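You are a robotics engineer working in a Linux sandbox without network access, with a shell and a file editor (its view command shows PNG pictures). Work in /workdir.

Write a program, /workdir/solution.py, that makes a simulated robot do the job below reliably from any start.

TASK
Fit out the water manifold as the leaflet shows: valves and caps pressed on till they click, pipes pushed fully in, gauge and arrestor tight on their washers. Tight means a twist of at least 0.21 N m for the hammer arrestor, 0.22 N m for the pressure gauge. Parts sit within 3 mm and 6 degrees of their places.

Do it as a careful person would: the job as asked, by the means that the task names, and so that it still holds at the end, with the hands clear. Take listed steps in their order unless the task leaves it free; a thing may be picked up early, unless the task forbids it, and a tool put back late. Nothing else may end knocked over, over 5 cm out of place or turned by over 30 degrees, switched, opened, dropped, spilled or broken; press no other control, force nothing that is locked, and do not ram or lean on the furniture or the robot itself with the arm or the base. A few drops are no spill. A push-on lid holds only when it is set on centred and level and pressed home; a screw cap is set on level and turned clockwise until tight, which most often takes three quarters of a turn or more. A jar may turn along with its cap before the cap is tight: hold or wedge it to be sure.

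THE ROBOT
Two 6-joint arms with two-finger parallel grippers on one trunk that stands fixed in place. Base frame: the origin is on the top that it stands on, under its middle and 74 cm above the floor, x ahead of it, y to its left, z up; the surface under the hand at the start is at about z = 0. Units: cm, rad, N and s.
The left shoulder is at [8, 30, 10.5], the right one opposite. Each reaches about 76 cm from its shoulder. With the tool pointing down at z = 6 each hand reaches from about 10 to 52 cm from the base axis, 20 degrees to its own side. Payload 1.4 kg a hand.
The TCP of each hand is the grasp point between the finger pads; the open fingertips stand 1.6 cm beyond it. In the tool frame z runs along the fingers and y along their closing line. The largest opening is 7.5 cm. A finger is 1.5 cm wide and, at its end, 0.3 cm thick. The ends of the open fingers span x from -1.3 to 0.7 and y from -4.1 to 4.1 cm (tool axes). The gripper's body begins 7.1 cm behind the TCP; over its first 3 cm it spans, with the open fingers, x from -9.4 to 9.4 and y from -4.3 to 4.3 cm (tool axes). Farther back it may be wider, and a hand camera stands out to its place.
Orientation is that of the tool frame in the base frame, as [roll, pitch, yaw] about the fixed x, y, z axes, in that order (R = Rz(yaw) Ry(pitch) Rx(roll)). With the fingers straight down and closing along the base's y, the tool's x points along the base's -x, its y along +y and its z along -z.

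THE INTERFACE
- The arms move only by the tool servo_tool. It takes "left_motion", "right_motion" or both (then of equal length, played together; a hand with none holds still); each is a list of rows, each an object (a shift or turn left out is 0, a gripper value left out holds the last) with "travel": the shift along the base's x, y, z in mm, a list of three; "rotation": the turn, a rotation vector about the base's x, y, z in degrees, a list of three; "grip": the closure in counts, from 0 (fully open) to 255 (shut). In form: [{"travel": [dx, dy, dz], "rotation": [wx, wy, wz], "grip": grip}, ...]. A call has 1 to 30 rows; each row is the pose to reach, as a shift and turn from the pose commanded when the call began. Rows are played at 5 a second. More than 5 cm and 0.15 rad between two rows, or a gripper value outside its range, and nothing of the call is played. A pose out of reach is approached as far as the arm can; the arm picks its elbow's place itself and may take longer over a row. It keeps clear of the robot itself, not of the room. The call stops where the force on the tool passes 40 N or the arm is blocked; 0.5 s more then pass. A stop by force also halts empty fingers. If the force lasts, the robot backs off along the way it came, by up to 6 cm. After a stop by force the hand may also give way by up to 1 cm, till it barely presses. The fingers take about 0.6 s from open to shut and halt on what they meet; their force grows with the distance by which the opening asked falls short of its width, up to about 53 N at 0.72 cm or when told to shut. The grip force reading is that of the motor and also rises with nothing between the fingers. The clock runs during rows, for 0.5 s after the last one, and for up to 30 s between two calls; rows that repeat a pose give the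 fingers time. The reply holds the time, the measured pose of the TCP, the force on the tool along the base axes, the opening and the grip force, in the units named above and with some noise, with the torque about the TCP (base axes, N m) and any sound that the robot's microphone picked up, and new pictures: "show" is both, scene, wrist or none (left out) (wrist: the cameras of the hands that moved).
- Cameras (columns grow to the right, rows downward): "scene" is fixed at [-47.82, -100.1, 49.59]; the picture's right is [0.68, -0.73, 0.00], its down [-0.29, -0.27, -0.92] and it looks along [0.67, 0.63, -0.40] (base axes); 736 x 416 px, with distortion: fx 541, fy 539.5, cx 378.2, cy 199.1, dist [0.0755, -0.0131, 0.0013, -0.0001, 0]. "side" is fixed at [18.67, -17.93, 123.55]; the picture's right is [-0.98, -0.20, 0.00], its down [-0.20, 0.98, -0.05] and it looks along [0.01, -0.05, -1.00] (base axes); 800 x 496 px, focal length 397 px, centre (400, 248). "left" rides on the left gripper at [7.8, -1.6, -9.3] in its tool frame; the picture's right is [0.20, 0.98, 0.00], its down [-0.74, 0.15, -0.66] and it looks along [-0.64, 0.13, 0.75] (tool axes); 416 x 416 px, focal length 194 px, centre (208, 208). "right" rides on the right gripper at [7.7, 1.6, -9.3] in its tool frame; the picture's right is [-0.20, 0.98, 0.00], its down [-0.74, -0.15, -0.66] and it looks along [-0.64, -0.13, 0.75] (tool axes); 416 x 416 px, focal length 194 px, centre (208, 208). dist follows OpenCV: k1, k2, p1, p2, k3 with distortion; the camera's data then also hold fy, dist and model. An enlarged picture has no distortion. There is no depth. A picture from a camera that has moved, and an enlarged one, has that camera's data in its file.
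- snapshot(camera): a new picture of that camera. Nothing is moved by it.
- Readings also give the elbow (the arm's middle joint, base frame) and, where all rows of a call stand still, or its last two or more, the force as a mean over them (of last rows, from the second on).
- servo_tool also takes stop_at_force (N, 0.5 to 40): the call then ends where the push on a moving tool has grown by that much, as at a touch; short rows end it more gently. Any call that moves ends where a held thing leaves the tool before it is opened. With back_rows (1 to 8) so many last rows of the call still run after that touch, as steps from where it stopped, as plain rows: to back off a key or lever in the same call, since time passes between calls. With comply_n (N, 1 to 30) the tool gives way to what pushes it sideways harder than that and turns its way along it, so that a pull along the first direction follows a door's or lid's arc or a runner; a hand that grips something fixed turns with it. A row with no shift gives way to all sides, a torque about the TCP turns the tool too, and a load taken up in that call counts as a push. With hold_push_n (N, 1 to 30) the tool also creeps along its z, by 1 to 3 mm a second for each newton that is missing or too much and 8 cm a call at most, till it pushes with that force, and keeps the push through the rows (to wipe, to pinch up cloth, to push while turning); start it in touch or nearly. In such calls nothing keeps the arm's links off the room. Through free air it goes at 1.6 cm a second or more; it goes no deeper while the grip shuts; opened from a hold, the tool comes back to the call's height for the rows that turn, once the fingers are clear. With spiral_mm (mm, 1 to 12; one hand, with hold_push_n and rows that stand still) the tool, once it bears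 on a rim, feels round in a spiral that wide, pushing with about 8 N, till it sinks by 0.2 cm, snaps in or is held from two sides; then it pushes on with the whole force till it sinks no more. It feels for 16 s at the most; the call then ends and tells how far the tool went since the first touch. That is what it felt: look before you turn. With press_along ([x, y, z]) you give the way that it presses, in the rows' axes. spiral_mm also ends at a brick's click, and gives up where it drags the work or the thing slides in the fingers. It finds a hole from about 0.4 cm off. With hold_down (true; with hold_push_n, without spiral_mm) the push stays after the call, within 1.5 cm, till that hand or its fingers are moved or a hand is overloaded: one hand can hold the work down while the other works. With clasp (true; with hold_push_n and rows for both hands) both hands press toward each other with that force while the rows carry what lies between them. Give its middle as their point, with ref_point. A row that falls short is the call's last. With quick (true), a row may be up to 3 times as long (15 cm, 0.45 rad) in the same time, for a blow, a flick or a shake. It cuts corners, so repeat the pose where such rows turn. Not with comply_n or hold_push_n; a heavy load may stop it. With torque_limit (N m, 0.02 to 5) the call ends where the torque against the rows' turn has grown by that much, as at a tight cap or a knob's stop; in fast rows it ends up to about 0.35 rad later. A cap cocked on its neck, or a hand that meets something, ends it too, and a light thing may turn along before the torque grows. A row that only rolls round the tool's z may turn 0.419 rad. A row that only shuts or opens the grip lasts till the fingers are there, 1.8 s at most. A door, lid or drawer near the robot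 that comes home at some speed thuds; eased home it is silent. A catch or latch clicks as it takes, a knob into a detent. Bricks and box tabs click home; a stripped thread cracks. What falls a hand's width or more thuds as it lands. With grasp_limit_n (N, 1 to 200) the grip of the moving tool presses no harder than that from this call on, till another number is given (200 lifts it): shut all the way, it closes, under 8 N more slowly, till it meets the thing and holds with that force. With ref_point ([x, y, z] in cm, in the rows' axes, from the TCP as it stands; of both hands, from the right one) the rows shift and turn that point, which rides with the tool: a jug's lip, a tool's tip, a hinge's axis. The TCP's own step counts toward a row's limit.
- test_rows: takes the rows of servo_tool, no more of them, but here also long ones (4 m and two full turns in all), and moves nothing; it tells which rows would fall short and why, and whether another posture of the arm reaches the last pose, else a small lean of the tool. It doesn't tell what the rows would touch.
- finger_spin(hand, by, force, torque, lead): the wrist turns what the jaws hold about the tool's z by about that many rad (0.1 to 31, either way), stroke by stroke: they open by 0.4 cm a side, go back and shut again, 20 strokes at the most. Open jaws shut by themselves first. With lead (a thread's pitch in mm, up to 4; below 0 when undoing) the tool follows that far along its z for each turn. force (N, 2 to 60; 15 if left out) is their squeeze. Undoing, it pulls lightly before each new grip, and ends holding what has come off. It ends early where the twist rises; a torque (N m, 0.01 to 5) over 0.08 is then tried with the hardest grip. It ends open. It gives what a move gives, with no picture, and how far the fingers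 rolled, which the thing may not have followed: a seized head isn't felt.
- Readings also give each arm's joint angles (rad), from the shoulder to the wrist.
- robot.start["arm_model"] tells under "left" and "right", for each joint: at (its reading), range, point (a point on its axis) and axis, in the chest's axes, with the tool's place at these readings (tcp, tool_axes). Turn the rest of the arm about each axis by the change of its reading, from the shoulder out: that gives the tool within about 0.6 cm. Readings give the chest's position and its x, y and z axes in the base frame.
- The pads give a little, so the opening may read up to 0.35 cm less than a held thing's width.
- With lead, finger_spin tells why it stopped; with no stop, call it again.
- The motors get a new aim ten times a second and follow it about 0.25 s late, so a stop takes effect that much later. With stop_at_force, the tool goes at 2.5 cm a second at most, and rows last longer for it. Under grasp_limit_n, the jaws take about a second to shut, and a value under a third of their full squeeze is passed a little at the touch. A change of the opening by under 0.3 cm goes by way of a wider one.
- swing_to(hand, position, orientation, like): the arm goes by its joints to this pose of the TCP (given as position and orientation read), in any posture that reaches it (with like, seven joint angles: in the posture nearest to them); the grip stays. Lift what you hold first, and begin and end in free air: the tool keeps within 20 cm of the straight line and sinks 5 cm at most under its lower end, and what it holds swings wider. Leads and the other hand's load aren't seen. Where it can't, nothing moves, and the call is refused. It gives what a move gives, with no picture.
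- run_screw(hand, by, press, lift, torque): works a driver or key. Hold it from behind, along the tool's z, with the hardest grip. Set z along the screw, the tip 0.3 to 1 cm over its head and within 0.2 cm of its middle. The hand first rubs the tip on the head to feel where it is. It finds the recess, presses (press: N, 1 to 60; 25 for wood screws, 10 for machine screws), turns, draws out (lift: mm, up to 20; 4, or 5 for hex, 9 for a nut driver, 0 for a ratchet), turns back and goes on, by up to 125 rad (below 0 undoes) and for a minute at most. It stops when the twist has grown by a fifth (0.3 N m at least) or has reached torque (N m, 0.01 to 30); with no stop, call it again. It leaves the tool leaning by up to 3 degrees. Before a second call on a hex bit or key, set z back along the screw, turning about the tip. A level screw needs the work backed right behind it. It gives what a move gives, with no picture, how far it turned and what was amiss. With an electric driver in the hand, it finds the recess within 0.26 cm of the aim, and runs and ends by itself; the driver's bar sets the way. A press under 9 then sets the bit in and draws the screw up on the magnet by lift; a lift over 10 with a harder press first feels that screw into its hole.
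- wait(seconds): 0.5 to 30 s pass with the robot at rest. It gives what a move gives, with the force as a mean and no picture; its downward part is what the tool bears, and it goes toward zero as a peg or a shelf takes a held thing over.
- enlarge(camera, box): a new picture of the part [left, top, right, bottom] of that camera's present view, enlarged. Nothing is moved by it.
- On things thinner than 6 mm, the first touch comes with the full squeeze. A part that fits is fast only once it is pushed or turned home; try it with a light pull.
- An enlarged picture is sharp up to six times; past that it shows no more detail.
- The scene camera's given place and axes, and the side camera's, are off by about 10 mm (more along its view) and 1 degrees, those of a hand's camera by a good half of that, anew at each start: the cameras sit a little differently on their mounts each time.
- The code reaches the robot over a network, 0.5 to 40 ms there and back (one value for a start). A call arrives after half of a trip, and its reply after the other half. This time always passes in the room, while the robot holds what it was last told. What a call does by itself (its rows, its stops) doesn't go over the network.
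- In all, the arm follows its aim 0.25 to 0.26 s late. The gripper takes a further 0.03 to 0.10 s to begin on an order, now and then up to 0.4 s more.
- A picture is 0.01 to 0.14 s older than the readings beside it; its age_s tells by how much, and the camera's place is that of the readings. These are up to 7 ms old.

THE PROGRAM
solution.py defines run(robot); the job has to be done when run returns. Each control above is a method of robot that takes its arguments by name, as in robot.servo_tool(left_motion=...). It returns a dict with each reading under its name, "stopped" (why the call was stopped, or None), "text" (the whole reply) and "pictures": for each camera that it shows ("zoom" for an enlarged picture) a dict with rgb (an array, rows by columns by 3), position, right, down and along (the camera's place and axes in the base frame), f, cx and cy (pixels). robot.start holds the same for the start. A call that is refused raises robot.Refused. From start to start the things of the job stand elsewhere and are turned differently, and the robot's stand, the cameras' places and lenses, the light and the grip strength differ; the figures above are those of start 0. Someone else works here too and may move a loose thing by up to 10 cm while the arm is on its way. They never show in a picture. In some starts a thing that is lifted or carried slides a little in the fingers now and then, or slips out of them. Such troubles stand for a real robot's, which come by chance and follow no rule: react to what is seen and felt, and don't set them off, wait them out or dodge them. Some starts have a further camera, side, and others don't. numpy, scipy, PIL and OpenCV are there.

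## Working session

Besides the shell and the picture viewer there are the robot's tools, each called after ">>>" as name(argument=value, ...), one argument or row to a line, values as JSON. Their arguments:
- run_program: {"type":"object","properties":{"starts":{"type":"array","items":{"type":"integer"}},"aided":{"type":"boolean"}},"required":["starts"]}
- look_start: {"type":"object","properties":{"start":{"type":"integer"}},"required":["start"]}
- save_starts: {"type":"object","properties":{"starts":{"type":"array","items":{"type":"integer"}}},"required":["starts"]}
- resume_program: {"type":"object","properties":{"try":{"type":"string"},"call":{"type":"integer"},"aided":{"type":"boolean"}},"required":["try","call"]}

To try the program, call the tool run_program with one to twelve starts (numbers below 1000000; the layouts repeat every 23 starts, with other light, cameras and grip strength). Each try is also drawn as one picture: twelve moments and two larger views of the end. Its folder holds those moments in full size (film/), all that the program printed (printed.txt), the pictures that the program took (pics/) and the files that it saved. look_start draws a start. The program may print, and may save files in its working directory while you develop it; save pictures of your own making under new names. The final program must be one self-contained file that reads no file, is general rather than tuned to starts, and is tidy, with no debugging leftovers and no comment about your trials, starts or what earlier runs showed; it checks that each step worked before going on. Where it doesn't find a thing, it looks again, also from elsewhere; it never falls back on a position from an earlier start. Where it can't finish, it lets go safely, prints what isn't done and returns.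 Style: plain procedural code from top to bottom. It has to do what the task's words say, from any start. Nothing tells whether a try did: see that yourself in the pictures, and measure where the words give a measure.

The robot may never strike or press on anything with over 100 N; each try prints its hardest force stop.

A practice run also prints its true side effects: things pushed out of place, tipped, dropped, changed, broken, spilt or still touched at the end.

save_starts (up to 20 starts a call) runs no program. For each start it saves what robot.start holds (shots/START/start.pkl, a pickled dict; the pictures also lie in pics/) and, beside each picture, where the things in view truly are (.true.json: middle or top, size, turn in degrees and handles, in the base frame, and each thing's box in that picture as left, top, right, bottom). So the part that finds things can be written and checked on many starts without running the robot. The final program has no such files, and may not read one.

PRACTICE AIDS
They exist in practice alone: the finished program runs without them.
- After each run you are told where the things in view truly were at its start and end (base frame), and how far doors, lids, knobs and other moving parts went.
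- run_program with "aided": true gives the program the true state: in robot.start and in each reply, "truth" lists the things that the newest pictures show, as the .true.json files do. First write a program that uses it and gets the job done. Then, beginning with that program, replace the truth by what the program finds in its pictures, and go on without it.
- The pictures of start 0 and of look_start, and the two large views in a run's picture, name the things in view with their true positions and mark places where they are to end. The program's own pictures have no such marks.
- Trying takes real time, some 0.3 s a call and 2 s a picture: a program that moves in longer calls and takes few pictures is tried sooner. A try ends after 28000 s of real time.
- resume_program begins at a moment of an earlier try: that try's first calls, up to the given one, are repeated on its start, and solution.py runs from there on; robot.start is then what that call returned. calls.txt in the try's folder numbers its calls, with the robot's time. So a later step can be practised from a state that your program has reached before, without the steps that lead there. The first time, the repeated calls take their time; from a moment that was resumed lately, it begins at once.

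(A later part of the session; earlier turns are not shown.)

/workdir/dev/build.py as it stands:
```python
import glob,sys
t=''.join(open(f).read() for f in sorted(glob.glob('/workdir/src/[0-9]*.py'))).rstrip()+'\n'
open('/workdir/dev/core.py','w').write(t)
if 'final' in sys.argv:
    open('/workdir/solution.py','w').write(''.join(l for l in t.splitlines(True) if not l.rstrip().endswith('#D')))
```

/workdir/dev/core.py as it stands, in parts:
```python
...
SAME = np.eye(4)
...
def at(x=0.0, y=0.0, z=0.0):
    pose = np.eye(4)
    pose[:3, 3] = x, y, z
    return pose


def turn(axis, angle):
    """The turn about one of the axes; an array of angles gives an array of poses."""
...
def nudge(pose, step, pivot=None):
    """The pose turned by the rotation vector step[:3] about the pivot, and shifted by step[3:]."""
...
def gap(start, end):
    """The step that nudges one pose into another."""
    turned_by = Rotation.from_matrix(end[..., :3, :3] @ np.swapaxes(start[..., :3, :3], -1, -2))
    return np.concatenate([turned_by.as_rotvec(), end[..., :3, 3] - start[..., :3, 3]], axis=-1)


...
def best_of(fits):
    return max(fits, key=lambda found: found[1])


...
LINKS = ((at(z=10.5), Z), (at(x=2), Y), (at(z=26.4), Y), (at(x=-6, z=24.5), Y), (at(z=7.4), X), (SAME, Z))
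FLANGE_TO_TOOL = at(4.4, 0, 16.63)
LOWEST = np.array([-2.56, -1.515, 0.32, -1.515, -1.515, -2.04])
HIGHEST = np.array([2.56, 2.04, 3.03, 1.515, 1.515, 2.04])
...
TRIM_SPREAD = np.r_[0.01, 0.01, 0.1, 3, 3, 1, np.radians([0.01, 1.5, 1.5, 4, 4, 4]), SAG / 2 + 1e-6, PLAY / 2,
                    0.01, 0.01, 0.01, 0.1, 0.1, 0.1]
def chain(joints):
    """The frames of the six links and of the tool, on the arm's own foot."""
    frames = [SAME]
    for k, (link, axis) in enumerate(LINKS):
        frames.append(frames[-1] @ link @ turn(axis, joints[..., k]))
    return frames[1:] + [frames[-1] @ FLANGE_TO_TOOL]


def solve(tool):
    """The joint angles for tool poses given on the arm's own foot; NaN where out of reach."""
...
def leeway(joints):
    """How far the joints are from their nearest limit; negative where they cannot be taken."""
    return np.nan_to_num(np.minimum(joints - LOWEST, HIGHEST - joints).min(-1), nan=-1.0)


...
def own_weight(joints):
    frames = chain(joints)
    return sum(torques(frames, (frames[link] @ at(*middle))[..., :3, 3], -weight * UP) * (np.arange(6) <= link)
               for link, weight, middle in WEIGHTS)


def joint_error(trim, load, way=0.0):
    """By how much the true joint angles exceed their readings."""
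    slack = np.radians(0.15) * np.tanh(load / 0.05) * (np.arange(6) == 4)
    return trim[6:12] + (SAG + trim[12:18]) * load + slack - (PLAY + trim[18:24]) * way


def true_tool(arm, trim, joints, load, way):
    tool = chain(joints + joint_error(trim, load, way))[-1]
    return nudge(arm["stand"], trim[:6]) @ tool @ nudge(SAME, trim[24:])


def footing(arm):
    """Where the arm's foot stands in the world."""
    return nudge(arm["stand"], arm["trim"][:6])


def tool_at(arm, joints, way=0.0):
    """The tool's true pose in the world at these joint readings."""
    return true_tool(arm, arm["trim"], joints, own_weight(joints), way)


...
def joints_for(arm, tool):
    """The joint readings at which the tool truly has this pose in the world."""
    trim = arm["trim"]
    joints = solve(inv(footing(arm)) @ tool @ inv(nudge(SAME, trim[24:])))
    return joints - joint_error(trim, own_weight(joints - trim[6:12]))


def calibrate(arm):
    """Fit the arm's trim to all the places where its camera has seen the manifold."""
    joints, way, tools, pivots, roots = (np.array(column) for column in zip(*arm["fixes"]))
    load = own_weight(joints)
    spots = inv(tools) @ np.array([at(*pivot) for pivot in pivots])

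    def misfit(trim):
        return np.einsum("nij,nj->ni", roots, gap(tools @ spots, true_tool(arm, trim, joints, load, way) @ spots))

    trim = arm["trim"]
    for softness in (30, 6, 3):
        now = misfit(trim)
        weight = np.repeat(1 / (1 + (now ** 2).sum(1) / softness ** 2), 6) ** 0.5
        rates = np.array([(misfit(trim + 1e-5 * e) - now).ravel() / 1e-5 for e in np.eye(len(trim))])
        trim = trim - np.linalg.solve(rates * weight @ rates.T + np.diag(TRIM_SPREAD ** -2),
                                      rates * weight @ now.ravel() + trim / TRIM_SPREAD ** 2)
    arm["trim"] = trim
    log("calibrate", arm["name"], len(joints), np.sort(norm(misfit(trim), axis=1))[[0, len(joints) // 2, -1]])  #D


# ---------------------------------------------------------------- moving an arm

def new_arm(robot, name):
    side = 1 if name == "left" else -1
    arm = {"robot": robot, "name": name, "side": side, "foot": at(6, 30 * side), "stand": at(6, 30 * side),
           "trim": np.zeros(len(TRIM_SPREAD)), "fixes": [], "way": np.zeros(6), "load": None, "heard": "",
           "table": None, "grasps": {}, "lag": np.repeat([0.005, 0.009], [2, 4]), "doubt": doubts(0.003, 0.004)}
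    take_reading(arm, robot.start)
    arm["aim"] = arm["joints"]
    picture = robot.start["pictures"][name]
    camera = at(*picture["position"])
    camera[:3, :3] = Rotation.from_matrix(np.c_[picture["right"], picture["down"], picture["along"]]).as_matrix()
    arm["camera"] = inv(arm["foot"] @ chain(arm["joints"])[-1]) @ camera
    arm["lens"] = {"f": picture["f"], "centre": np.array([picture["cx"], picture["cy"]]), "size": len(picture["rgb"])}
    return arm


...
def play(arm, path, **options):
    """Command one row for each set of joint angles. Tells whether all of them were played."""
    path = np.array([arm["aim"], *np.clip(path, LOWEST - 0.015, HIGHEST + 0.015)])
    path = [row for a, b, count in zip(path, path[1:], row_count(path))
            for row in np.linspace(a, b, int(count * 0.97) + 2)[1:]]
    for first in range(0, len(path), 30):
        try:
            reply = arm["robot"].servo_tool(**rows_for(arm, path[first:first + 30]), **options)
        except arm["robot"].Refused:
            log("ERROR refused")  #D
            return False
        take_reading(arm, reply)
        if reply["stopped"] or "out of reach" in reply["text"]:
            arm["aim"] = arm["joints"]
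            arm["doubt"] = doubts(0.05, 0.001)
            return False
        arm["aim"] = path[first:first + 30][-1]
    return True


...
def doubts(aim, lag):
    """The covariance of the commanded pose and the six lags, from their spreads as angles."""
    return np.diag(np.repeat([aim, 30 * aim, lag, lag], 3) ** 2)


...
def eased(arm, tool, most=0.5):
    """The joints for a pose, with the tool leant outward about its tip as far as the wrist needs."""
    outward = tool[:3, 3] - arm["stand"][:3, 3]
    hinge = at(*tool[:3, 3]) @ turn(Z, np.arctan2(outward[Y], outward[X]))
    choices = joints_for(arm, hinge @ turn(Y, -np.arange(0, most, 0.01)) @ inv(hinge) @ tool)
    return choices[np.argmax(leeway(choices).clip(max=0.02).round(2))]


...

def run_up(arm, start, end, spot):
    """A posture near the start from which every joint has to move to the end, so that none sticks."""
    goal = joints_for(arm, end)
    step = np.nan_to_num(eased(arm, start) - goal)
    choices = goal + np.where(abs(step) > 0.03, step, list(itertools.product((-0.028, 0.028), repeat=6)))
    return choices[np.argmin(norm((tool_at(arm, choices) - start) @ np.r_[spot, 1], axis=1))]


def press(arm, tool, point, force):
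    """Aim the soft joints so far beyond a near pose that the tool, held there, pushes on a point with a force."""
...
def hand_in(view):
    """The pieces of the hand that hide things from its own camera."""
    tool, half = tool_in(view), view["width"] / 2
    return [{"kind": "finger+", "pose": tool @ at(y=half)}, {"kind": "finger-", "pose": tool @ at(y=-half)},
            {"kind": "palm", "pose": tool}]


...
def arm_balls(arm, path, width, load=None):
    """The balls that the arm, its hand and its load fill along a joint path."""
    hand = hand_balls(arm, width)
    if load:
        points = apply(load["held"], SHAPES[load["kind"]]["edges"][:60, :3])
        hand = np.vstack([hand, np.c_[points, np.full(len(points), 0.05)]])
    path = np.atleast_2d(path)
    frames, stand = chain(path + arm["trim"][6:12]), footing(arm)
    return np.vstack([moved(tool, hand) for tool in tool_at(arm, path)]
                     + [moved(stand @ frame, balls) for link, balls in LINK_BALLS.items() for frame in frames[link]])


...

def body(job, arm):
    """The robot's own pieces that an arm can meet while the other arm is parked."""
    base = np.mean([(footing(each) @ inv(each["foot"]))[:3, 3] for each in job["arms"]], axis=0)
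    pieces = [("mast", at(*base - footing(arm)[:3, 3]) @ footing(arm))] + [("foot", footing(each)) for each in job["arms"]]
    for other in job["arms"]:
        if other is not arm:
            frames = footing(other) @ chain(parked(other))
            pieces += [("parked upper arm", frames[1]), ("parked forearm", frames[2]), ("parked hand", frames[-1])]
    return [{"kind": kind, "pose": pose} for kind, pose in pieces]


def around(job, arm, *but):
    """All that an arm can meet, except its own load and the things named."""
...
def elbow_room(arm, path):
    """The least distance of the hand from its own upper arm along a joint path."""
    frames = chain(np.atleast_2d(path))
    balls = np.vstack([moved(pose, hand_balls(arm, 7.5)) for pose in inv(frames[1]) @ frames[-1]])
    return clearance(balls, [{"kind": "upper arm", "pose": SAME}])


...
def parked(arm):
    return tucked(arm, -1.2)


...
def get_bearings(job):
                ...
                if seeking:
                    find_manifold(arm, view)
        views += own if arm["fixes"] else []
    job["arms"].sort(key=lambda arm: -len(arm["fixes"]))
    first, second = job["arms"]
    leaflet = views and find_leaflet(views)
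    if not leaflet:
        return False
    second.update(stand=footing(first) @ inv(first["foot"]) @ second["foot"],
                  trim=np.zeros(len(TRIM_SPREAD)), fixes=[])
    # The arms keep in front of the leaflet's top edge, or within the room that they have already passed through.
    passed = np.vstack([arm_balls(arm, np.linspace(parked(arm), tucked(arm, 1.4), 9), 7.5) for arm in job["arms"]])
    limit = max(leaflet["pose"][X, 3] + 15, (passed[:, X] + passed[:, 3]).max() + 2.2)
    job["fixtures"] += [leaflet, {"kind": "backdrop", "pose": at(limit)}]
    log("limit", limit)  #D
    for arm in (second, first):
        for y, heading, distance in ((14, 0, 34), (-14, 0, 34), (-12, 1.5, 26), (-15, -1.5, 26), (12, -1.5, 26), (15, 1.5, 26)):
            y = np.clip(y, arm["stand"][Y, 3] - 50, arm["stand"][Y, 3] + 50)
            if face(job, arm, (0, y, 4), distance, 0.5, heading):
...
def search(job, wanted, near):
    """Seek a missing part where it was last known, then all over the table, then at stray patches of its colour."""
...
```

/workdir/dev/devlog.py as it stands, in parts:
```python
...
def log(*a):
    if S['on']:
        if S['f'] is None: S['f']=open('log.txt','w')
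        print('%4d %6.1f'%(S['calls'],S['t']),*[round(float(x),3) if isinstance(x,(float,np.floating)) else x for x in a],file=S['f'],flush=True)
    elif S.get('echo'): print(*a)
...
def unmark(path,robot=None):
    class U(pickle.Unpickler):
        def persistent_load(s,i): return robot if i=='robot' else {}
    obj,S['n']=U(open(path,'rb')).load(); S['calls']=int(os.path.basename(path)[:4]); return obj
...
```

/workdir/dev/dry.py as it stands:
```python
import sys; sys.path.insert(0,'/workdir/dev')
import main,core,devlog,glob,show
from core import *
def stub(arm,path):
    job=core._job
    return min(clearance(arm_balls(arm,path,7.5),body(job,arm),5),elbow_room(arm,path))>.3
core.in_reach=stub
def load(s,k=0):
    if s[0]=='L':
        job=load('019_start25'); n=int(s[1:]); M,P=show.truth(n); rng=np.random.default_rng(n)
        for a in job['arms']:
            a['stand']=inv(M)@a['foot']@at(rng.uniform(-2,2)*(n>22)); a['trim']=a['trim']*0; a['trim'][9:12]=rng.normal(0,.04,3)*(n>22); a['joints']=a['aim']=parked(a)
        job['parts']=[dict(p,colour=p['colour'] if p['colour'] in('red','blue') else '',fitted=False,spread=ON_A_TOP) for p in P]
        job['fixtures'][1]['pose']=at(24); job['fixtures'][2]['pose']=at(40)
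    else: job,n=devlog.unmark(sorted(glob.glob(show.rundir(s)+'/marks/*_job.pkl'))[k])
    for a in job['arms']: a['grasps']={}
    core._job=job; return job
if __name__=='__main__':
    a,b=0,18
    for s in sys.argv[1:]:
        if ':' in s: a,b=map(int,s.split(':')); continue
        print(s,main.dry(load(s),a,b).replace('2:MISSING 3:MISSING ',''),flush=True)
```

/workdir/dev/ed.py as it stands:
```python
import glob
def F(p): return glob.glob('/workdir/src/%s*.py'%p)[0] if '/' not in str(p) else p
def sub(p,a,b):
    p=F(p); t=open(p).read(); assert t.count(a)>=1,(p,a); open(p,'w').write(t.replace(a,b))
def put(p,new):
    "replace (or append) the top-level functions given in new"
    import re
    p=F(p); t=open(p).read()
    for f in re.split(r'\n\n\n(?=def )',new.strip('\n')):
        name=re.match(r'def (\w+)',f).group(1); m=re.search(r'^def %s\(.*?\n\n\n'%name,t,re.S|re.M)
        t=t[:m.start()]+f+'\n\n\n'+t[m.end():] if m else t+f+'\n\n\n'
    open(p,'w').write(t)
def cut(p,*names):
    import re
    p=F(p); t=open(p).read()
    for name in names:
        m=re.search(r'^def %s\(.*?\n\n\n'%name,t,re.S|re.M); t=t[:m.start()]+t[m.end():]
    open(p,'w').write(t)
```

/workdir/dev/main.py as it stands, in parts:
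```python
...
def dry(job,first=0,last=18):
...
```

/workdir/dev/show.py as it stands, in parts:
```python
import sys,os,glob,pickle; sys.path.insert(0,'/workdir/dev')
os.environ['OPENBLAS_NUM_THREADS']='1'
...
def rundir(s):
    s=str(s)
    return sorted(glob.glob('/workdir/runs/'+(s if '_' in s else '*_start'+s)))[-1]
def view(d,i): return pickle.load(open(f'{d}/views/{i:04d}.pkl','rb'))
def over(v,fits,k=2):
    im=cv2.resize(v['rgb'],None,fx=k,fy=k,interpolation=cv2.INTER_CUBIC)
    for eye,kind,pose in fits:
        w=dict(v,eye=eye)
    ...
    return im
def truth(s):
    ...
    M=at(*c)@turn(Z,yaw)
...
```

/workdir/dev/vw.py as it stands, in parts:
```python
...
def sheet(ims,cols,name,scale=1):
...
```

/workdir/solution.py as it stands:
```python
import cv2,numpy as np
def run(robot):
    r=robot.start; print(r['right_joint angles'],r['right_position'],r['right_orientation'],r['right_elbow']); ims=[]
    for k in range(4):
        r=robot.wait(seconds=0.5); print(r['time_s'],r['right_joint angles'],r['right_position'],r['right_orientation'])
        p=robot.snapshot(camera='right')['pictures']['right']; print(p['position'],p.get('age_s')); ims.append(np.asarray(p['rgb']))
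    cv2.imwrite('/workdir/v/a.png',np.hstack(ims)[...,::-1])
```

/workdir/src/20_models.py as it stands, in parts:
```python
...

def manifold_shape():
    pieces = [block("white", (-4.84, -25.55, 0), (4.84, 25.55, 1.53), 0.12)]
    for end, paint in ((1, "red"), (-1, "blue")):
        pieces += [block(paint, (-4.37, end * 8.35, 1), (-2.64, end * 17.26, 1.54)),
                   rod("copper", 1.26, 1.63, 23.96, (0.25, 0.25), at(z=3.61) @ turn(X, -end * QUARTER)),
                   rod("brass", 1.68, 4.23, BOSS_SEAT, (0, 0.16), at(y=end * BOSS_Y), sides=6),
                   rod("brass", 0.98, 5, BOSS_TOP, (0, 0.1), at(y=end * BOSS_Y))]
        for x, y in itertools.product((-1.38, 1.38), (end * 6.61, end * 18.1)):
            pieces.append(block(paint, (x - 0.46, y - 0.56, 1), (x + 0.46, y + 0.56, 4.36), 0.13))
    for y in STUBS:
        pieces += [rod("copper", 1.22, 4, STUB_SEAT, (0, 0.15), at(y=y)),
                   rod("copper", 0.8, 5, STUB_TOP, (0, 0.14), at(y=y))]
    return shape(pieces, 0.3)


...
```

```bash
cd /workdir; cp -r src old/src_1110; cat > /tmp/e1.py <<'EOF'
import sys; sys.path.insert(0,'/workdir/dev')
from ed import *
sub(40,"-1.515, 0.32, -1.515","-1.515, 0.7, -1.515")
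put(40,'''
def footing(arm):
    """The frame in the world on which the calibrated joints build."""
    return nudge(arm["stand"], arm["trim"][:6])
''')
sub(40,'''    arm["trim"] = trim
''','''    arm["trim"] = trim
    # The readings are true in the posture that the arm began in, which tells where its foot really stands.
    shift = (tool_at(arm, arm["first"]) - footing(arm) @ chain(arm["first"])[-1])[:2, 3]
    arm["pedestal"] = at(*shift, -footing(arm)[Z, 3]) @ footing(arm)
''')
sub(40,'''    arm["aim"] = arm["joints"]
    picture''','''    arm.update(aim=arm["joints"], first=arm["joints"], pedestal=arm["stand"])
    picture''')
sub(40,'''        if reply["stopped"] or "out of reach" in reply["text"]:
            arm["aim"] = arm["joints"]
            arm["doubt"] = doubts(0.05, 0.001)
            return False
        arm["aim"] = path[first:first + 30][-1]
''','''        short = re.search(r"out of reach.*?row (\\d+)", reply["text"])
        arm["aim"] = arm["joints"] if reply["stopped"] else path[first:first + (int(short[1]) if short else 30)][-1]
        if reply["stopped"] or short:
            arm["doubt"] = doubts(0.05, 0.001)
            return False
''')
put(40,'''
def run_up(arm, start, end, spot):
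    """A posture near the start from which every joint has to move to the end, so that none sticks."""
    goal = joints_for(arm, end)
    step = np.nan_to_num(eased(arm, start) - goal)
    choices = goal + np.where(abs(step) > 0.03, step, list(itertools.product((-0.028, 0.028), repeat=6)))
    cramped = 30 * (0.01 - leeway(choices)).clip(0) + [max(1 - elbow_room(arm, joints), 0) for joints in choices]
    return choices[np.argmin(norm((tool_at(arm, choices) - start) @ np.r_[spot, 1], axis=1) + cramped)]
''')
put(60,'''
def body(job, arm):
    """The robot's own pieces that an arm can meet while the other arm is parked."""
    base = np.mean([(each["pedestal"] @ inv(each["foot"]))[:3, 3] for each in job["arms"]], axis=0)
    pieces = [("mast", at(*base - arm["pedestal"][:3, 3]) @ arm["pedestal"])]
    for each in job["arms"]:
        pieces.append(("foot", each["pedestal"]))
        if each is not arm:
            frames = each["pedestal"] @ chain(parked(each))
            pieces += [("parked upper arm", frames[1]), ("parked forearm", frames[2]), ("parked hand", frames[-1])]
    return [{"kind": kind, "pose": pose} for kind, pose in pieces]
''')
sub(75,'''    second.update(stand=footing(first) @ inv(first["foot"]) @ second["foot"],
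                  trim=np.zeros(len(TRIM_SPREAD)), fixes=[])
''','''    stand = first["pedestal"] @ inv(first["foot"]) @ second["foot"]
    second.update(stand=stand, pedestal=stand, trim=np.zeros(len(TRIM_SPREAD)), fixes=[])
''')
EOF
python /tmp/e1.py; python dev/build.py
cat > /tmp/t.py <<'EOF'
import sys; sys.path.insert(0,'/workdir/dev')
import show,devlog,glob,pickle
from core import *
for d in sorted(glob.glob('/workdir/runs/025_start*')):
    s=int(d.split('start')[1]); job,n=devlog.unmark(sorted(glob.glob(d+'/marks/*_job.pkl'))[0]); M,_=show.truth(s); o=[]
    for a in job['arms']:
        a['first']=np.array([0,.45,1.3+.24,1.15,0,0])
        a['first']=solve(inv(a['foot'])@at(39.8,29.5*a['side'],11.8)@turn(Y,np.pi))
        calibrate(a); t=inv(M)@a['foot']
        o+=[a['name'],gap(t,footing(a))[3:],gap(t,a['pedestal'])[[3,4,2]]*[1,1,57.3],np.degrees(a['trim'][7:12]).round(1)]
    print(s,*o)
EOF
python /tmp/t.py
```

```text
23 right [ 0.04  0.17 -0.  ] [ 0.24 -0.01  0.03] [ 0.5 -0.7 -0.4 -0.2 -2.9] left [ 0.23 -0.53 -0.22] [-0.02  0.   -0.31] [-0.5 -0.1  0.3 -1.3  1.8]
26 right [ 1.84  0.1  -0.33] [ 0.    0.13 -0.22] [-0.4  0.   4.  -0.3 -0.9] left [ 1.11 -0.56 -0.34] [-0.29 -0.09  0.31] [-0.3 -0.1  3.  -0.8  2.8]
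28 right [ 0.14  0.19 -0.01] [ 0.23 -0.13  0.24] [ 0.2 -0.  -0.6  0.6 -1.6] left [-1.15  0.5   0.03] [ 0.25 -0.16  0.08] [ 0.1 -1.2 -2.5  0.9 -5.3]
32 right [-1.29  1.33  0.7 ] [ 0.14 -0.16 -0.22] [-0.8  0.7 -5.9  0.1 -1.2] left [ 1.52 -1.16 -0.24] [-0.29 -0.41  0.52] [-0.8  0.1  3.9  1.7 -3.5]
37 right [-0.07  0.17  0.12] [ 0.21 -0.06  0.09] [ 0.5 -0.4 -0.7  0.1 -2.1] left [ 0.06  0.02 -0.09] [ 0.37  0.08 -0.41] [-0.4 -0.5 -0.6 -0.5 -1.8]
38 right [-0.29 -0.23  0.19] [0.14 0.   0.05] [-0.3  0.2 -1.7 -0.   3. ] left [-1.   -0.6  -0.24] [-0.4 -0.2  0.1] [-1.7  0.1 -1.9 -1.3  0.2]
39 right [ 0.62 -1.14  0.03] [ 0.52  0.16 -0.59] [-0.1 -0.1  2.2 -2.7  1.1] left [ 1.32 -1.6  -0.51] [-0.22  0.08  0.19] [-0.9  0.4  4.6 -0.3  0.1]
41 right [ 1.1  -0.01 -0.1 ] [ 0.29  0.38 -0.48] [ 0.4 -0.2  1.7 -1.4  0.1] left [ 0.06 -0.3  -0.1 ] [ 0.05  0.18 -0.38] [-0.5 -0.2 -0.2 -1.6 -0.1]
42 right [-0.37  0.49  0.31] [ 0.39 -0.04 -0.58] [ 0.   0.3 -2.8 -1.9 -5.1] left [ 0.36 -1.1  -0.4 ] [ 0.22  0.14 -0.66] [-1.4  0.6  1.3 -2.   2.3]
43 left [ 0.56 -0.41 -0.11] [ 0.11  0.39 -0.46] [ 0.1 -0.7  1.2 -2.2  1.8] right [ 1.27  0.02 -0.19] [ 0.08 -0.12  0.14] [-0.1  0.   2.4  0.4 -0.1]
44 right [ 1.4   0.25 -0.28] [ 0.05 -0.08  0.02] [-0.4 -0.4  3.2  0.1 -3.8] left [-1.32  0.4   0.29] [ 0.09 -0.22  0.54] [-0.5  0.3 -4.   2.5  1.7]
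45 right [-1.42  0.57  0.35] [ 0.11 -0.39  0.8 ] [-0.2  0.6 -4.7  3.4  0. ] left [-0.11 -0.14 -0.03] [ 0.18 -0.06 -0.02] [-0.5 -0.1 -0.9  0.2  1.4]
```

```bash
cd /workdir; cat > /tmp/e2.py <<'EOF'
import sys; sys.path.insert(0,'/workdir/dev')
from ed import *
sub(40,'''def calibrate(arm):''','''def true_joints(arm, joints):
    """The angles at which the joints really stand at these readings."""
    angles = solve(inv(arm["pedestal"]) @ tool_at(arm, joints))
    return np.where(np.isnan(angles), joints, angles)


def calibrate(arm):''')
sub(60,'frames, stand = chain(path + arm["trim"][6:12]), footing(arm)','frames, stand = chain(true_joints(arm, path)), arm["pedestal"]')
sub(60,'frames = chain(np.atleast_2d(path))','frames = chain(true_joints(arm, np.atleast_2d(path)))')
sub('/workdir/dev/dry.py',"""    for a in job['arms']: a['grasps']={}
""","""    for a in job['arms']:
        a['grasps']={}
        if 'first' not in a: a['first']=solve(inv(a['foot'])@at(39.8,29.5*a['side'],11.8)@turn(Y,np.pi)); calibrate(a)
        if s[0]=='L': a['pedestal']=a['stand']
""")
EOF
python /tmp/e2.py; python dev/build.py; time (python dev/dry.py L16 L18 L22 & python dev/dry.py L9 L19; wait); W=200 dev/lg 025_start39 0 9999 | grep -E "MOVE" | head -20; W=200 dev/lg 025_start32 0 9999 | grep -E "MOVE" | head
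```

```text
L9 0:r20(9s) 1:r21 4:r2 5:r17 6:[H18]r 7:r7r 8:r12r 9:r15r 10:r2 11:r2 12:r3 13:r10 14:r2 15:r4 16:r3 17:l11r
L16 0:r13 1:r21(8s) 4:r5 5:r22r 6:r5 7:r7r 8:r40r 9:NONE 10:r2 11:r2 12:r10 13:r11r 14:r7 15:r10 16:r3 17:NONE
L19 0:r13 1:r25 4:r2 5:r3 6:r5 7:r13 8:r10r 9:r39lr 10:[H8]r 11:r2 12:r2 13:r10 14:r2 15:r2 16:r5 17:r9
L18 0:[P9]r(12s) 1:r6 4:r2 5:r8 6:r3 7:r3 8:r6 9:NONE 10:r2 11:r3 12:r3 13:r2 14:r1 15:r11 16:r8 17:r8r
L22 0:r6 1:r6 4:r1 5:r24r 6:r3 7:r1 8:r1 9:r7r 10:r3 11:r5 12:r3 13:r8 14:r5 15:r8 16:r1 17:r6
 189 149.9 MOVE washer right 3.2 9.695 True [-8.86 -33.68 1.53] [-0.33 0.95 0.87 0.79 0.25 0.38]
 235 193.3 MOVE washer right 3.2 13.032 True [-8.59 -39.77 1.54] [-0.46 1.12 0.61 0.72 -0.27 -0.39]
 271 211.0 MOVE washer right 3.2 12.727 True [-8.42 -39.75 1.78] [-0.35 1.09 0.66 0.68 0.31 0.32]
 305 238.5 MOVE washer right 3.2 17.372 True [-8.89 -40.7 2.24] [-0.4 1.09 0.66 0.65 0.11 0.07]
 336 267.2 MOVE washer right 3.2 25.324 True [-8.77 -39.57 1.88] [-0.46 1.1 0.63 0.72 -0.27 -0.39]
 370 306.9 MOVE arrestor right 2.77 2.518 True [-14.04 2.62 4.76] [0.04 0.09 2.06 0.96 0.03 0.01]
 446 472.9 MOVE gauge right 5.16 8.829 True [8.34 7.38 2.2] [0.45 0.34 1.81 0.5 -0.26 -0.55]
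 529 670.2 MOVE cap right 2.52 2.133 True [9.23 -13.3 1.39] [0.27 0.98 0.82 1.26 0.22 -1.86]
 556 706.7 MOVE cap right 2.52 8.441 True [15.08 -23.54 1.49] [0.07 1.08 0.71 0.61 0.07 0.03]
 590 745.0 MOVE valve right 2.8 2.606 True [-21.21 -13.15 3.46] [-0.47 0.48 1.52 1.1 0.04 0.]
 625 776.4 MOVE valve right 2.8 6.968 False [-11.18 -26.61 3.46] [-0.36 0.94 0.77 1.23 0.12 0.44]
 645 805.2 MOVE valve right 2.8 0.554 True [-19.9 -9.4 3.43] [-0.2 0.12 2.04 0.95 0.05 -1.81]
 677 841.0 MOVE valve right 2.4 23.805 False [9.12 -36.49 3.39] [-0.23 1.16 0.62 0.5 0.01 1.34]
 700 874.5 MOVE valve right 2.8 2.853 True [6.76 41.1 3.39] [1.32 0.76 1.08 1.36 -0.3 -1.88]
 741 914.8 MOVE valve right 2.4 29.988 False [1.18 -49.05 3.86] [-0.42 1.25 0.75 -0.16 -0.18 1.06]
 760 944.3 MOVE valve right 2.8 1.071 True [-19.88 -7.94 3.4] [-0.33 0.17 1.96 0.81 -0.02 -0.35]
 816 978.2 MOVE pipe right 1.6 2.407 True [7.58 33.46 0.8] [1.15 0.53 1.54 0.85 0.02 -0.07]
 870 1033.5 MOVE pipe right 1.6 2.5 True [-15.85 27.42 0.94] [1.33 -0.37 2.52 0.81 0.13 0.62]
 912 1072.4 MOVE pipe right 1.6 13.082 True [-5.49 39.45 1.92] [1.33 0.68 1.38 1.33 -0.15 0.49]
 962 1116.5 MOVE pipe right 1.6 11.846 True [2.41 27.5 0.87] [1.01 0.86 1.04 1.37 0.01 0.09]
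 366 184.9 MOVE washer right 3.2 21.726 True [-8.85 -33.57 1.71] [-0.35 0.88 1.08 0.57 0.09 0.16]
 425 219.3 MOVE washer right 3.2 25.633 True [-9.19 -32.25 2.08] [-0.33 1.08 0.6 1.05 0.2 0.43]
 496 236.4 MOVE washer right 3.2 26.235 True [-9.1 -33.43 1.45] [-0.53 1.05 0.81 0.85 -0.76 -0.83]
real	1m33.487s
user	2m27.586s
sys	0m0.637s
```

```bash
cd /workdir; W=210 dev/lg 025_start32 420 520 "guess|calibrate|found" | head -70
```

```text
 421 219.3 plan handle 2007 99 [17.24 11.39 17.32 23.35] left 1.6 [2.53 0.28 0.34 1.02] [-0.91 0.99 0.74 1.26 -0.36 -1.28 -1.26 -0.43 2.56 0.62 -0.17 -0.38]
 425 219.3 plan valve 7651 9 [inf 8.94 14.47 20.52] right 2.4 [0.56 0.31 0.36 0.49] [0.36 0.82 0.97 1.31 0.12 0.91 -0.28 0.24 1.89 1.18 -0.18 -1.84]
 425 219.3 plan arrestor 1509 5 [2.88] right 2.77 [0.04 2.85] [0.85 0.17 1.99 1.06 -0.02 0.34 0.67 0.18 1.71 1.32 -0.01 1.73]
 425 219.3 MOVE washer right 3.2 25.633 True [-9.19 -32.25 2.08] [-0.33 1.08 0.6 1.05 0.2 0.43]
 427 219.3 travel right [-0.33 1.15 0.37 1.22 0.2 0.43] [0.65 2.79 0.63]
 428 226.2 follow 8 miss [0. 35. -12. 32. -0. 1.] way [0. 1. -1. 1. 1. 1.] lag [3. 6. 8. 6. 9. 5.] [-0.3 0.5 -1.4] 0.02
 430 227.5 gone valve [-8.18 -28.09 0.02] 141 -0.783
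 430 227.5 gone cap [-2.55 -34.46 -0.02] 141 -0.623
 441 227.5 check_place washer 152 0.061 -0.313 [0. -0. -0. 2.94 -1.2 0.06] [-6.25 -33.44 1.89]
 452 227.5 check_place washer 163 0.026 -0.936 [-0. -0. -0. 0.16 0.08 -0.04] [-9.04 -32.16 1.78]
 454 227.5 travel right [-0.71 0.87 0.87 1.32 -0.51 1.92] [2.09 14.2 2.12]
 455 236.4 follow 22 miss [1. 4. 14. 12. 6. 6.] way [-0. 1. 1. -1. -0. 1.] lag [3. 5. 9. 5. 9. 5.] [-8.3 6.4 -3.5] 0.02
 456 236.4 fix 164 400 0.48 [-0.63 0.3 0.28 -0. -0.68 0.32]
 456 236.4 gone valve [-7.6 -29.39 0.26] 164 -0.314
 464 236.4 STEP 0 washer 21.5
 464 236.4 plan washer 573 43 [26.24] right 3.2 [8.31 7.31] [-0.53 1.05 0.81 0.85 -0.76 -0.83 0.46 0.28 1.85 1.2 -0.88 -1.68]
 464 236.4 plan washer 1137 43 [26.24 inf inf inf] right 3.2 [8.31 7.31] [-0.53 1.05 0.81 0.85 -0.76 -0.83 0.46 0.28 1.85 1.2 -0.88 -1.68]
 464 236.4 plan gauge 517 5 [10.42] right 5.16 [0.57 7.11] [0.87 0.5 1.59 0.62 0.15 0.32 -0.14 0.79 0.86 1.05 -0.1 -0.1]
 465 236.4 plan pipe 508 2 [0.32] right 1.6 [0.11 0.12] [1.27 0.14 2.05 0.87 0.07 0.5 0.19 0.13 1.77 1.19 -0.12 -0.56]
 465 236.4 plan pipe 477 2 [0.29] right 1.6 [0.08 0.12] [1.19 0.53 1.55 0.96 0.01 0.15 0.19 0.13 1.77 1.19 -0.12 -0.56]
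 465 236.4 plan handle 103 3 [1.5] right 1.6 [0.22 0.98] [1.16 0.55 1.59 1.09 0.17 -1.59 0.5 0.28 1.53 1.38 0.16 -1.84]
 469 236.4 plan pipe 385 46 [7.06] right 1.6 [0.5 3.57] [1.28 0.53 1.56 1.27 -0.1 0.51 0.12 0.62 1.17 1.42 0.29 -0.63]
 469 236.4 plan handle 66 15 [17.24] right 1.6 [15. 1.02] [0.54 0.43 1.72 0.72 0. 0.1 0.07 0.6 1.02 1.36 0.24 0.84]
 489 236.4 plan handle 2010 99 [17.24 11.39 17.33 23.36] left 1.6 [2.53 0.28 0.34 1.02] [-0.91 0.99 0.74 1.26 -0.36 -1.28 -1.26 -0.43 2.56 0.62 -0.17 -0.38]
 496 236.4 plan valve 7641 14 [inf 8.94 14.47 20.52] right 2.4 [0.55 0.32 0.36 0.49] [0.36 0.82 0.97 1.31 0.12 0.91 -0.28 0.24 1.89 1.18 -0.18 -1.84]
 496 236.4 plan arrestor 1511 5 [2.88] right 2.77 [0.04 2.85] [0.85 0.17 1.99 1.06 -0.02 0.34 0.67 0.18 1.71 1.32 -0.01 1.73]
 496 236.4 MOVE washer right 3.2 26.235 True [-9.1 -33.43 1.45] [-0.53 1.05 0.81 0.85 -0.76 -0.83]
 498 236.4 travel right [-0.53 1.04 0.71 0.95 -0.76 -0.83] [0.65 21.71 3.16]
 499 246.3 >> servo_tool right hand out of reach, approached as far as the arm can: row 20 (row 20: the arm can't take that pose from this posture; short by 0.7 cm and 0.14 rad)
 500 248.0 follow 5 miss [3. 10. -39. 25. -5. -7.] way [-0. -1. 1. -1. -0. 0.] lag [3. 4. 8. 6. 9. 5.] [0.5 1. -1.] -0.04
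 502 248.0 travel right [-0.53 1.04 0.71 0.95 -0.76 -0.83] [0. 5.28 1.29]
 503 251.0 follow 10 miss [0. -35. 12. -20. -7. -9.] way [1. 0. 1. -1. -0. -1.] lag [3. 4. 8. 6. 9. 5.] [-12.5 8.1 -2.1] 0.02
 505 252.1 fix 173 395 0.13 [-0.1 -0.01 0.01 0.01 -0.06 -0.23]
 505 252.1 gone valve [-8.3 -28.08 -0.24] 173 -0.799
 505 252.1 gone cap [-2.79 -34.4 -0.23] 173 -0.999
 506 252.1 check_place washer 174 0.051 0.0 [-0. 0. -0. 20.6 -1.79 -0.21] [11.5 -35.22 0.99]
 507 252.1 fix 175 400 0.08 [-0.01 0.08 -0. 0.11 0.21 0.37]
 508 252.1 check_place washer 176 0.079 0.0 [0. 0. 0. 20.53 -1.7 -0.01] [11.43 -35.13 1.19]
 510 252.1 travel right [-0.22 0.68 1.05 1.09 0.05 -1.8] [2.12 9.69 0.65]
 511 256.8 follow 16 miss [7. 32. -12. 47. 6. 23.] way [1. -1. 1. -1. 1. -1.] lag [3. 4. 8. 6. 9. 5.] [-4.3 0.9 -3.9] -0.04
 512 256.8 fix 177 152 0.44 [-0.01 0.07 0.02 0.04 -0.21 -0.]
 518 256.8 fix 183 151 0.38 [0.12 0.18 -0.04 -0.29 0.13 -0.36]
 520 256.8 STEP 0 washer 21.5
```

```bash
cd /workdir; python dev/show.py 025_start32 141 152 163 173 174 175 176 177; python - <<'EOF'
import sys; sys.path.insert(0,'/workdir/dev')
import show
from core import *
d=show.rundir('025_start32')
for i in (141,142,152,153,163,173,174,175,176): v=show.view(d,i); print(i,v['joints'],v['raw']['position'],v['raw'].get('age_s'))
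EOF
```

```text
141 [-0.33  1.18  0.38  1.22  0.2   0.43] [ 51.92 -40.63   8.12] 0.03
142 [-0.33  1.18  0.38  1.22  0.2   0.43] [ 51.92 -40.63   8.11] 0.03
152 [-0.33  1.18  0.38  1.22  0.2   0.43] [ 51.94 -40.64   8.12] 0.049
153 [-0.33  1.18  0.38  1.22  0.2   0.43] [ 51.94 -40.64   8.11] 0.029
163 [-0.33  1.18  0.38  1.22  0.2   0.43] [ 52.28 -40.74   8.28] 0.029
173 [-0.53  1.01  0.73  0.93 -0.76 -0.84] [ 48.36 -55.87   5.71] 0.047
174 [-0.53  1.01  0.73  0.93 -0.76 -0.84] [ 48.32 -55.84   5.76] 0.05
175 [-0.53  1.01  0.73  0.93 -0.76 -0.84] [ 48.31 -55.83   5.76] 0.049
176 [-0.53  1.01  0.73  0.93 -0.76 -0.84] [ 48.28 -55.82   5.75] 0.022
```

View /workdir/v/a.png

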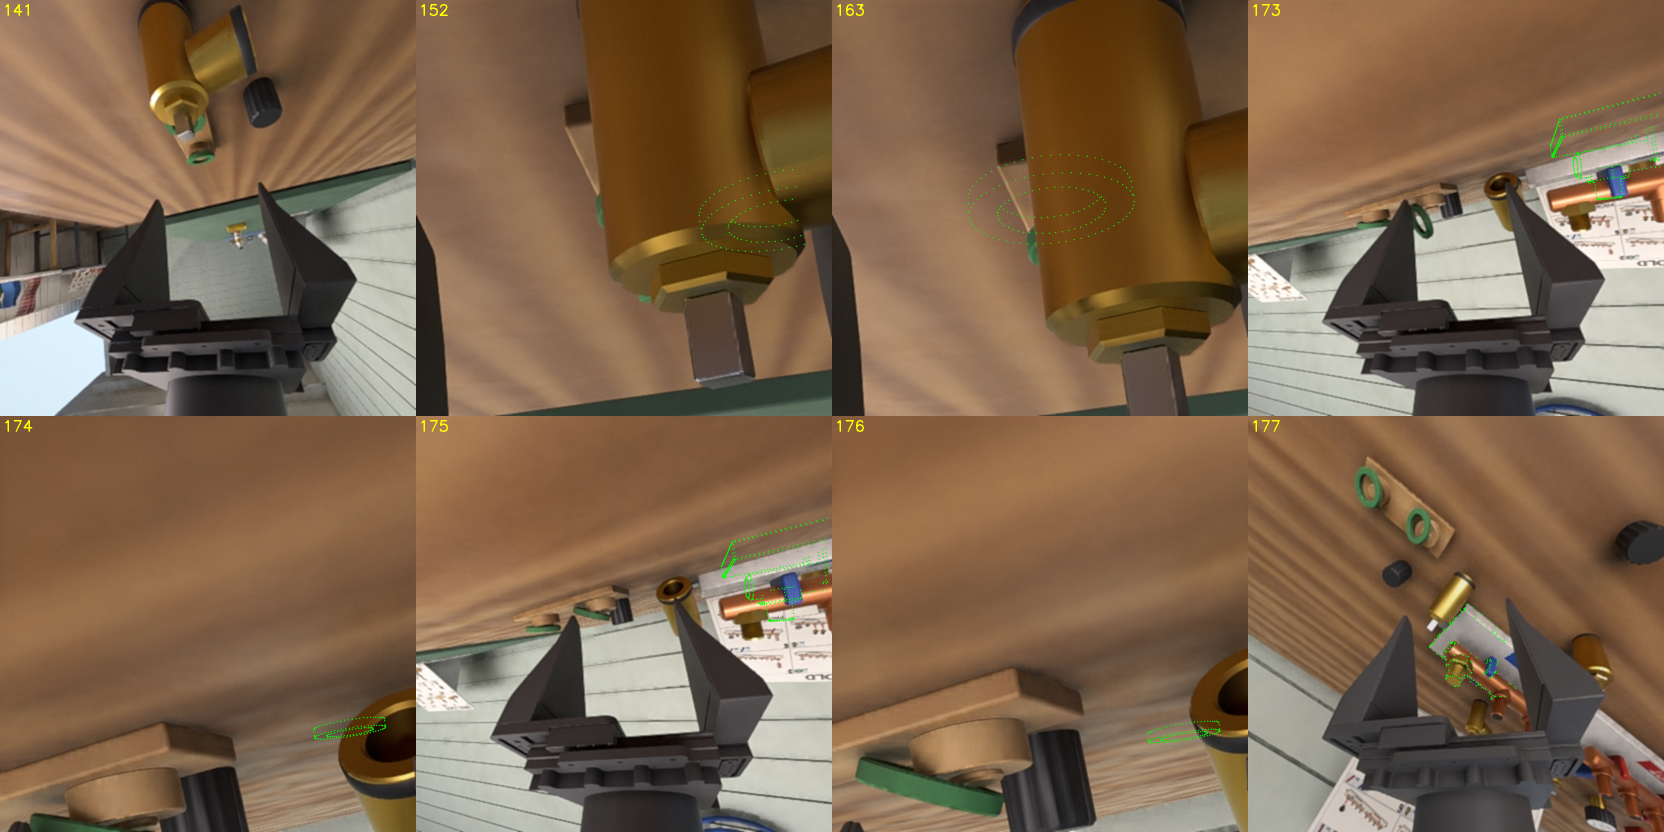

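```bash
cd /workdir; cat > /tmp/t.py <<'EOF'
import sys; sys.path.insert(0,'/workdir/dev')
import show,devlog,glob,pickle,core
from core import *
def jac(q):
    F=chain(q); p=F[-1][...,:3,3]
    return np.stack([np.concatenate([np.cross(f[...,:3,a],p-f[...,:3,3])/100,f[...,:3,a]],-1) for f,(_,a) in zip(F,LINKS)],-1)
A=core.true_tool
def mk(mode,lam=0):
  def B(arm,trim,joints,load,way):
    e=(chain(arm['first'])[-1]-chain(arm['first']+trim[6:12])[-1])[:3,3]
    q=joints+joint_error(trim,load,way); J=jac(joints if mode==0 else q)
    d=(np.swapaxes(J,-1,-2)@np.linalg.solve(J@np.swapaxes(J,-1,-2)+lam**2*np.eye(6),np.r_[e/100,0,0,0][:,None]))[...,0]
    return nudge(arm['stand'],trim[:6])@at(*-e)@chain(q+d)[-1]@nudge(SAME,trim[24:])
  return B
def cost(a):
    joints, way, tools, pivots, roots = (np.array(column) for column in zip(*a["fixes"]))
    spots = inv(tools) @ np.array([at(*pivot) for pivot in pivots])
    m=np.einsum("nij,nj->ni", roots, gap(tools @ spots, core.true_tool(a, a['trim'], joints, own_weight(joints), way) @ spots))
    return (9*np.log(1+(m**2).sum(1)/9)).sum()+((a['trim']/TRIM_SPREAD)**2).sum()
for s in (26,32,39,43,44,45):
    d='/workdir/runs/025_start%d'%s; job,n=devlog.unmark(sorted(glob.glob(d+'/marks/*_job.pkl'))[-1])
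    for a in job['arms']:
        a['first']=solve(inv(a['foot'])@at(39.8,29.5*a['side'],11.8)@turn(Y,np.pi)); o=[]
        for f in (A,mk(0),mk(1),mk(0,.02),mk(0,.05)):
            core.true_tool=f; calibrate(a); calibrate(a); o.append(cost(a))
            if s==32 and a['name']=='right':
                v=show.view(d,141); print((tool_at(a,v['joints'])@a['camera'])[:3,3])
        print(s,a['name'],len(a['fixes']),np.array(o))
EOF
python /tmp/t.py
```

```text
26 right 88 [301.79 247.16 330.21 251.32 318.41]
26 left 8 [11.16 11.29 11.03 11.14 11.82]
[ -7.57 -18.78   8.43]
[ -9.55 -14.5    6.9 ]
[ -9.03 -15.53   7.32]
[ -7.49 -18.86   8.56]
[ -7.29 -19.28   8.65]
32 right 36 [195.66 140.09 166.4  138.5  276.11]
32 left 12 [24.11 25.03 24.27 25.59 29.89]
39 right 66 [264.35 242.4  244.61 240.12 255.16]
39 left 6 [31.43 31.6  32.51 31.79 33.15]
43 left 42 [125.76 122.58 124.2  122.9  134.89]
43 right 27 [92.07 81.69 82.19 82.19 89.24]
44 right 67 [204.66 194.73 205.2  197.63 216.72]
44 left 9 [20.53 19.24 22.08 18.46 26.42]
45 right 50 [221.36 292.65 264.85 190.45 209.1 ]
45 left 13 [24.98 25.01 24.99 25.08 25.48]
```

```bash
cd /workdir; sed -i '/^for s in (26/,$d' /tmp/t.py; cp /tmp/t.py /tmp/mb.py; cat >> /tmp/t.py <<'EOF'
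d='/workdir/runs/025_start32'; job,n=devlog.unmark(sorted(glob.glob(d+'/marks/*_job.pkl'))[0]); a=[a for a in job['arms'] if a['name']=='right'][0]
a['first']=solve(inv(a['foot'])@at(39.8,29.5*a['side'],11.8)@turn(Y,np.pi))
M,P=show.truth(32); P=[p for p in P if p['pose'][1,3]<-25]
models=[]
for f in (A,mk(0),mk(0,.01),mk(0,.02)):
    core.true_tool=f; calibrate(a); calibrate(a); models.append((f,a['trim']))
rng=np.random.default_rng(0); ims=[]
import os
for i in range(118,200):
    v=show.view(d,i)
    if v['f']>200 or v['joints'][2]>1.1: continue
    e=[(f(a,t,v['joints'],own_weight(v['joints']),v['way'])@a['camera']) for f,t in models]; v['eye']=e[0]
    S=[(v,p['kind'],p['pose'],hand_in(v)) for p in P] if i<164 else [(v,'manifold',SAME,hand_in(v))]
    p,s,_=best_of(fit(S,at(*rng.normal(0,2,3)),np.repeat([.01,2],3),(20,16,12,8,5,3),np.array([-5,-28,3.]),150) for k in range(40))
    true=inv(p)@v['eye']; print(i,v['call'],v['joints'],round(s,2),'rot',np.degrees(gap(e[0],true)[:3]),*[gap(e[0],x)[3:] for x in [true]+e[1:]])
    ims.append(show.over(v,[(true,k,pl) for _,k,pl,_ in S]))
show.sheet(ims[:8],4,'a',.5)
EOF
python /tmp/t.py
```

```text
133 380 [-0.35  0.84  1.02  0.65  0.09  0.16] 0.3 rot [-0.71 -0.52  0.27] [-0.21  0.5  -0.01] [-0.09  0.18 -0.03] [-0.08  0.15 -0.02] [-0.06  0.08 -0.01]
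141 430 [-0.33  1.18  0.38  1.22  0.2   0.43] 0.12 rot [-0.05 -0.08 -0.2 ] [-1.22  1.62 -0.33] [-3.2   6.78 -2.39] [-1.22  2.61 -0.87] [ 0.11 -0.18  0.16]
147 436 [-0.33  1.18  0.38  1.22  0.2   0.43] 0.19 rot [-0.19 -0.35  0.21] [ 0.36 -0.58  3.9 ] [-3.2   6.78 -2.39] [-1.22  2.61 -0.87] [ 0.11 -0.18  0.16]
149 438 [-0.33  1.18  0.38  1.22  0.2   0.43] 0.17 rot [ 0.39  0.04 -0.17] [-1.6   4.08 -1.94] [-3.2   6.78 -2.39] [-1.22  2.61 -0.87] [ 0.11 -0.18  0.16]
153 442 [-0.33  1.18  0.38  1.22  0.2   0.43] 0.25 rot [-0.8  -0.58 -0.27] [-0.66  1.85  0.17] [-3.2   6.78 -2.39] [-1.22  2.61 -0.87] [ 0.11 -0.18  0.16]
164 456 [-0.71  0.88  0.89  1.33 -0.5   1.92] 0.46 rot [ 0.29 -0.16 -0.27] [-0.01  0.71 -0.54] [ 0.04  0.27 -0.11] [ 0.04  0.24 -0.11] [ 0.02  0.15 -0.09]
173 505 [-0.53  1.01  0.73  0.93 -0.76 -0.84] 0.23 rot [ 0.05  0.17 -0.06] [-0.85  2.94 -2.84] [-0.08  0.38 -0.16] [-0.07  0.29 -0.13] [-0.05  0.08 -0.08]
175 507 [-0.53  1.01  0.73  0.93 -0.76 -0.84] 0.26 rot [-0.07  0.06 -0.04] [-0.53 -2.78 -4.17] [-0.08  0.38 -0.16] [-0.07  0.29 -0.13] [-0.05  0.08 -0.08]
177 512 [-0.21  0.71  1.04  1.14  0.06 -1.77] 0.45 rot [-0.01 -0.03  0.04] [-0.17  0.23 -0.04] [0.04 0.09 0.  ] [0.05 0.07 0.01] [0.09 0.01 0.04]
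183 518 [-0.21  0.71  1.04  1.14  0.06 -1.77] 0.41 rot [-0.01 -0.06  0.02] [0.26 0.   0.23] [0.04 0.09 0.  ] [0.05 0.07 0.01] [0.09 0.01 0.04]
186 524 [-0.23  0.74  0.94  1.16  0.05 -1.79] 0.37 rot [-0.02 -0.06  0.04] [ 0.22  0.24 -0.12] [ 0.01  0.15 -0.03] [ 0.02  0.12 -0.01] [0.07 0.03 0.02]
192 530 [-0.23  0.74  0.94  1.16  0.05 -1.79] 0.37 rot [ 0.01 -0.04 -0.02] [ 0.43  0.29 -0.28] [ 0.01  0.15 -0.03] [ 0.02  0.12 -0.01] [0.07 0.03 0.02]
195 536 [-0.23  0.74  0.98  1.13  0.04 -1.81] 0.42 rot [-0.01 -0.02  0.03] [ 0.18  0.19 -0.04] [ 0.02  0.13 -0.01] [ 0.04  0.1  -0.  ] [0.08 0.02 0.03]
```

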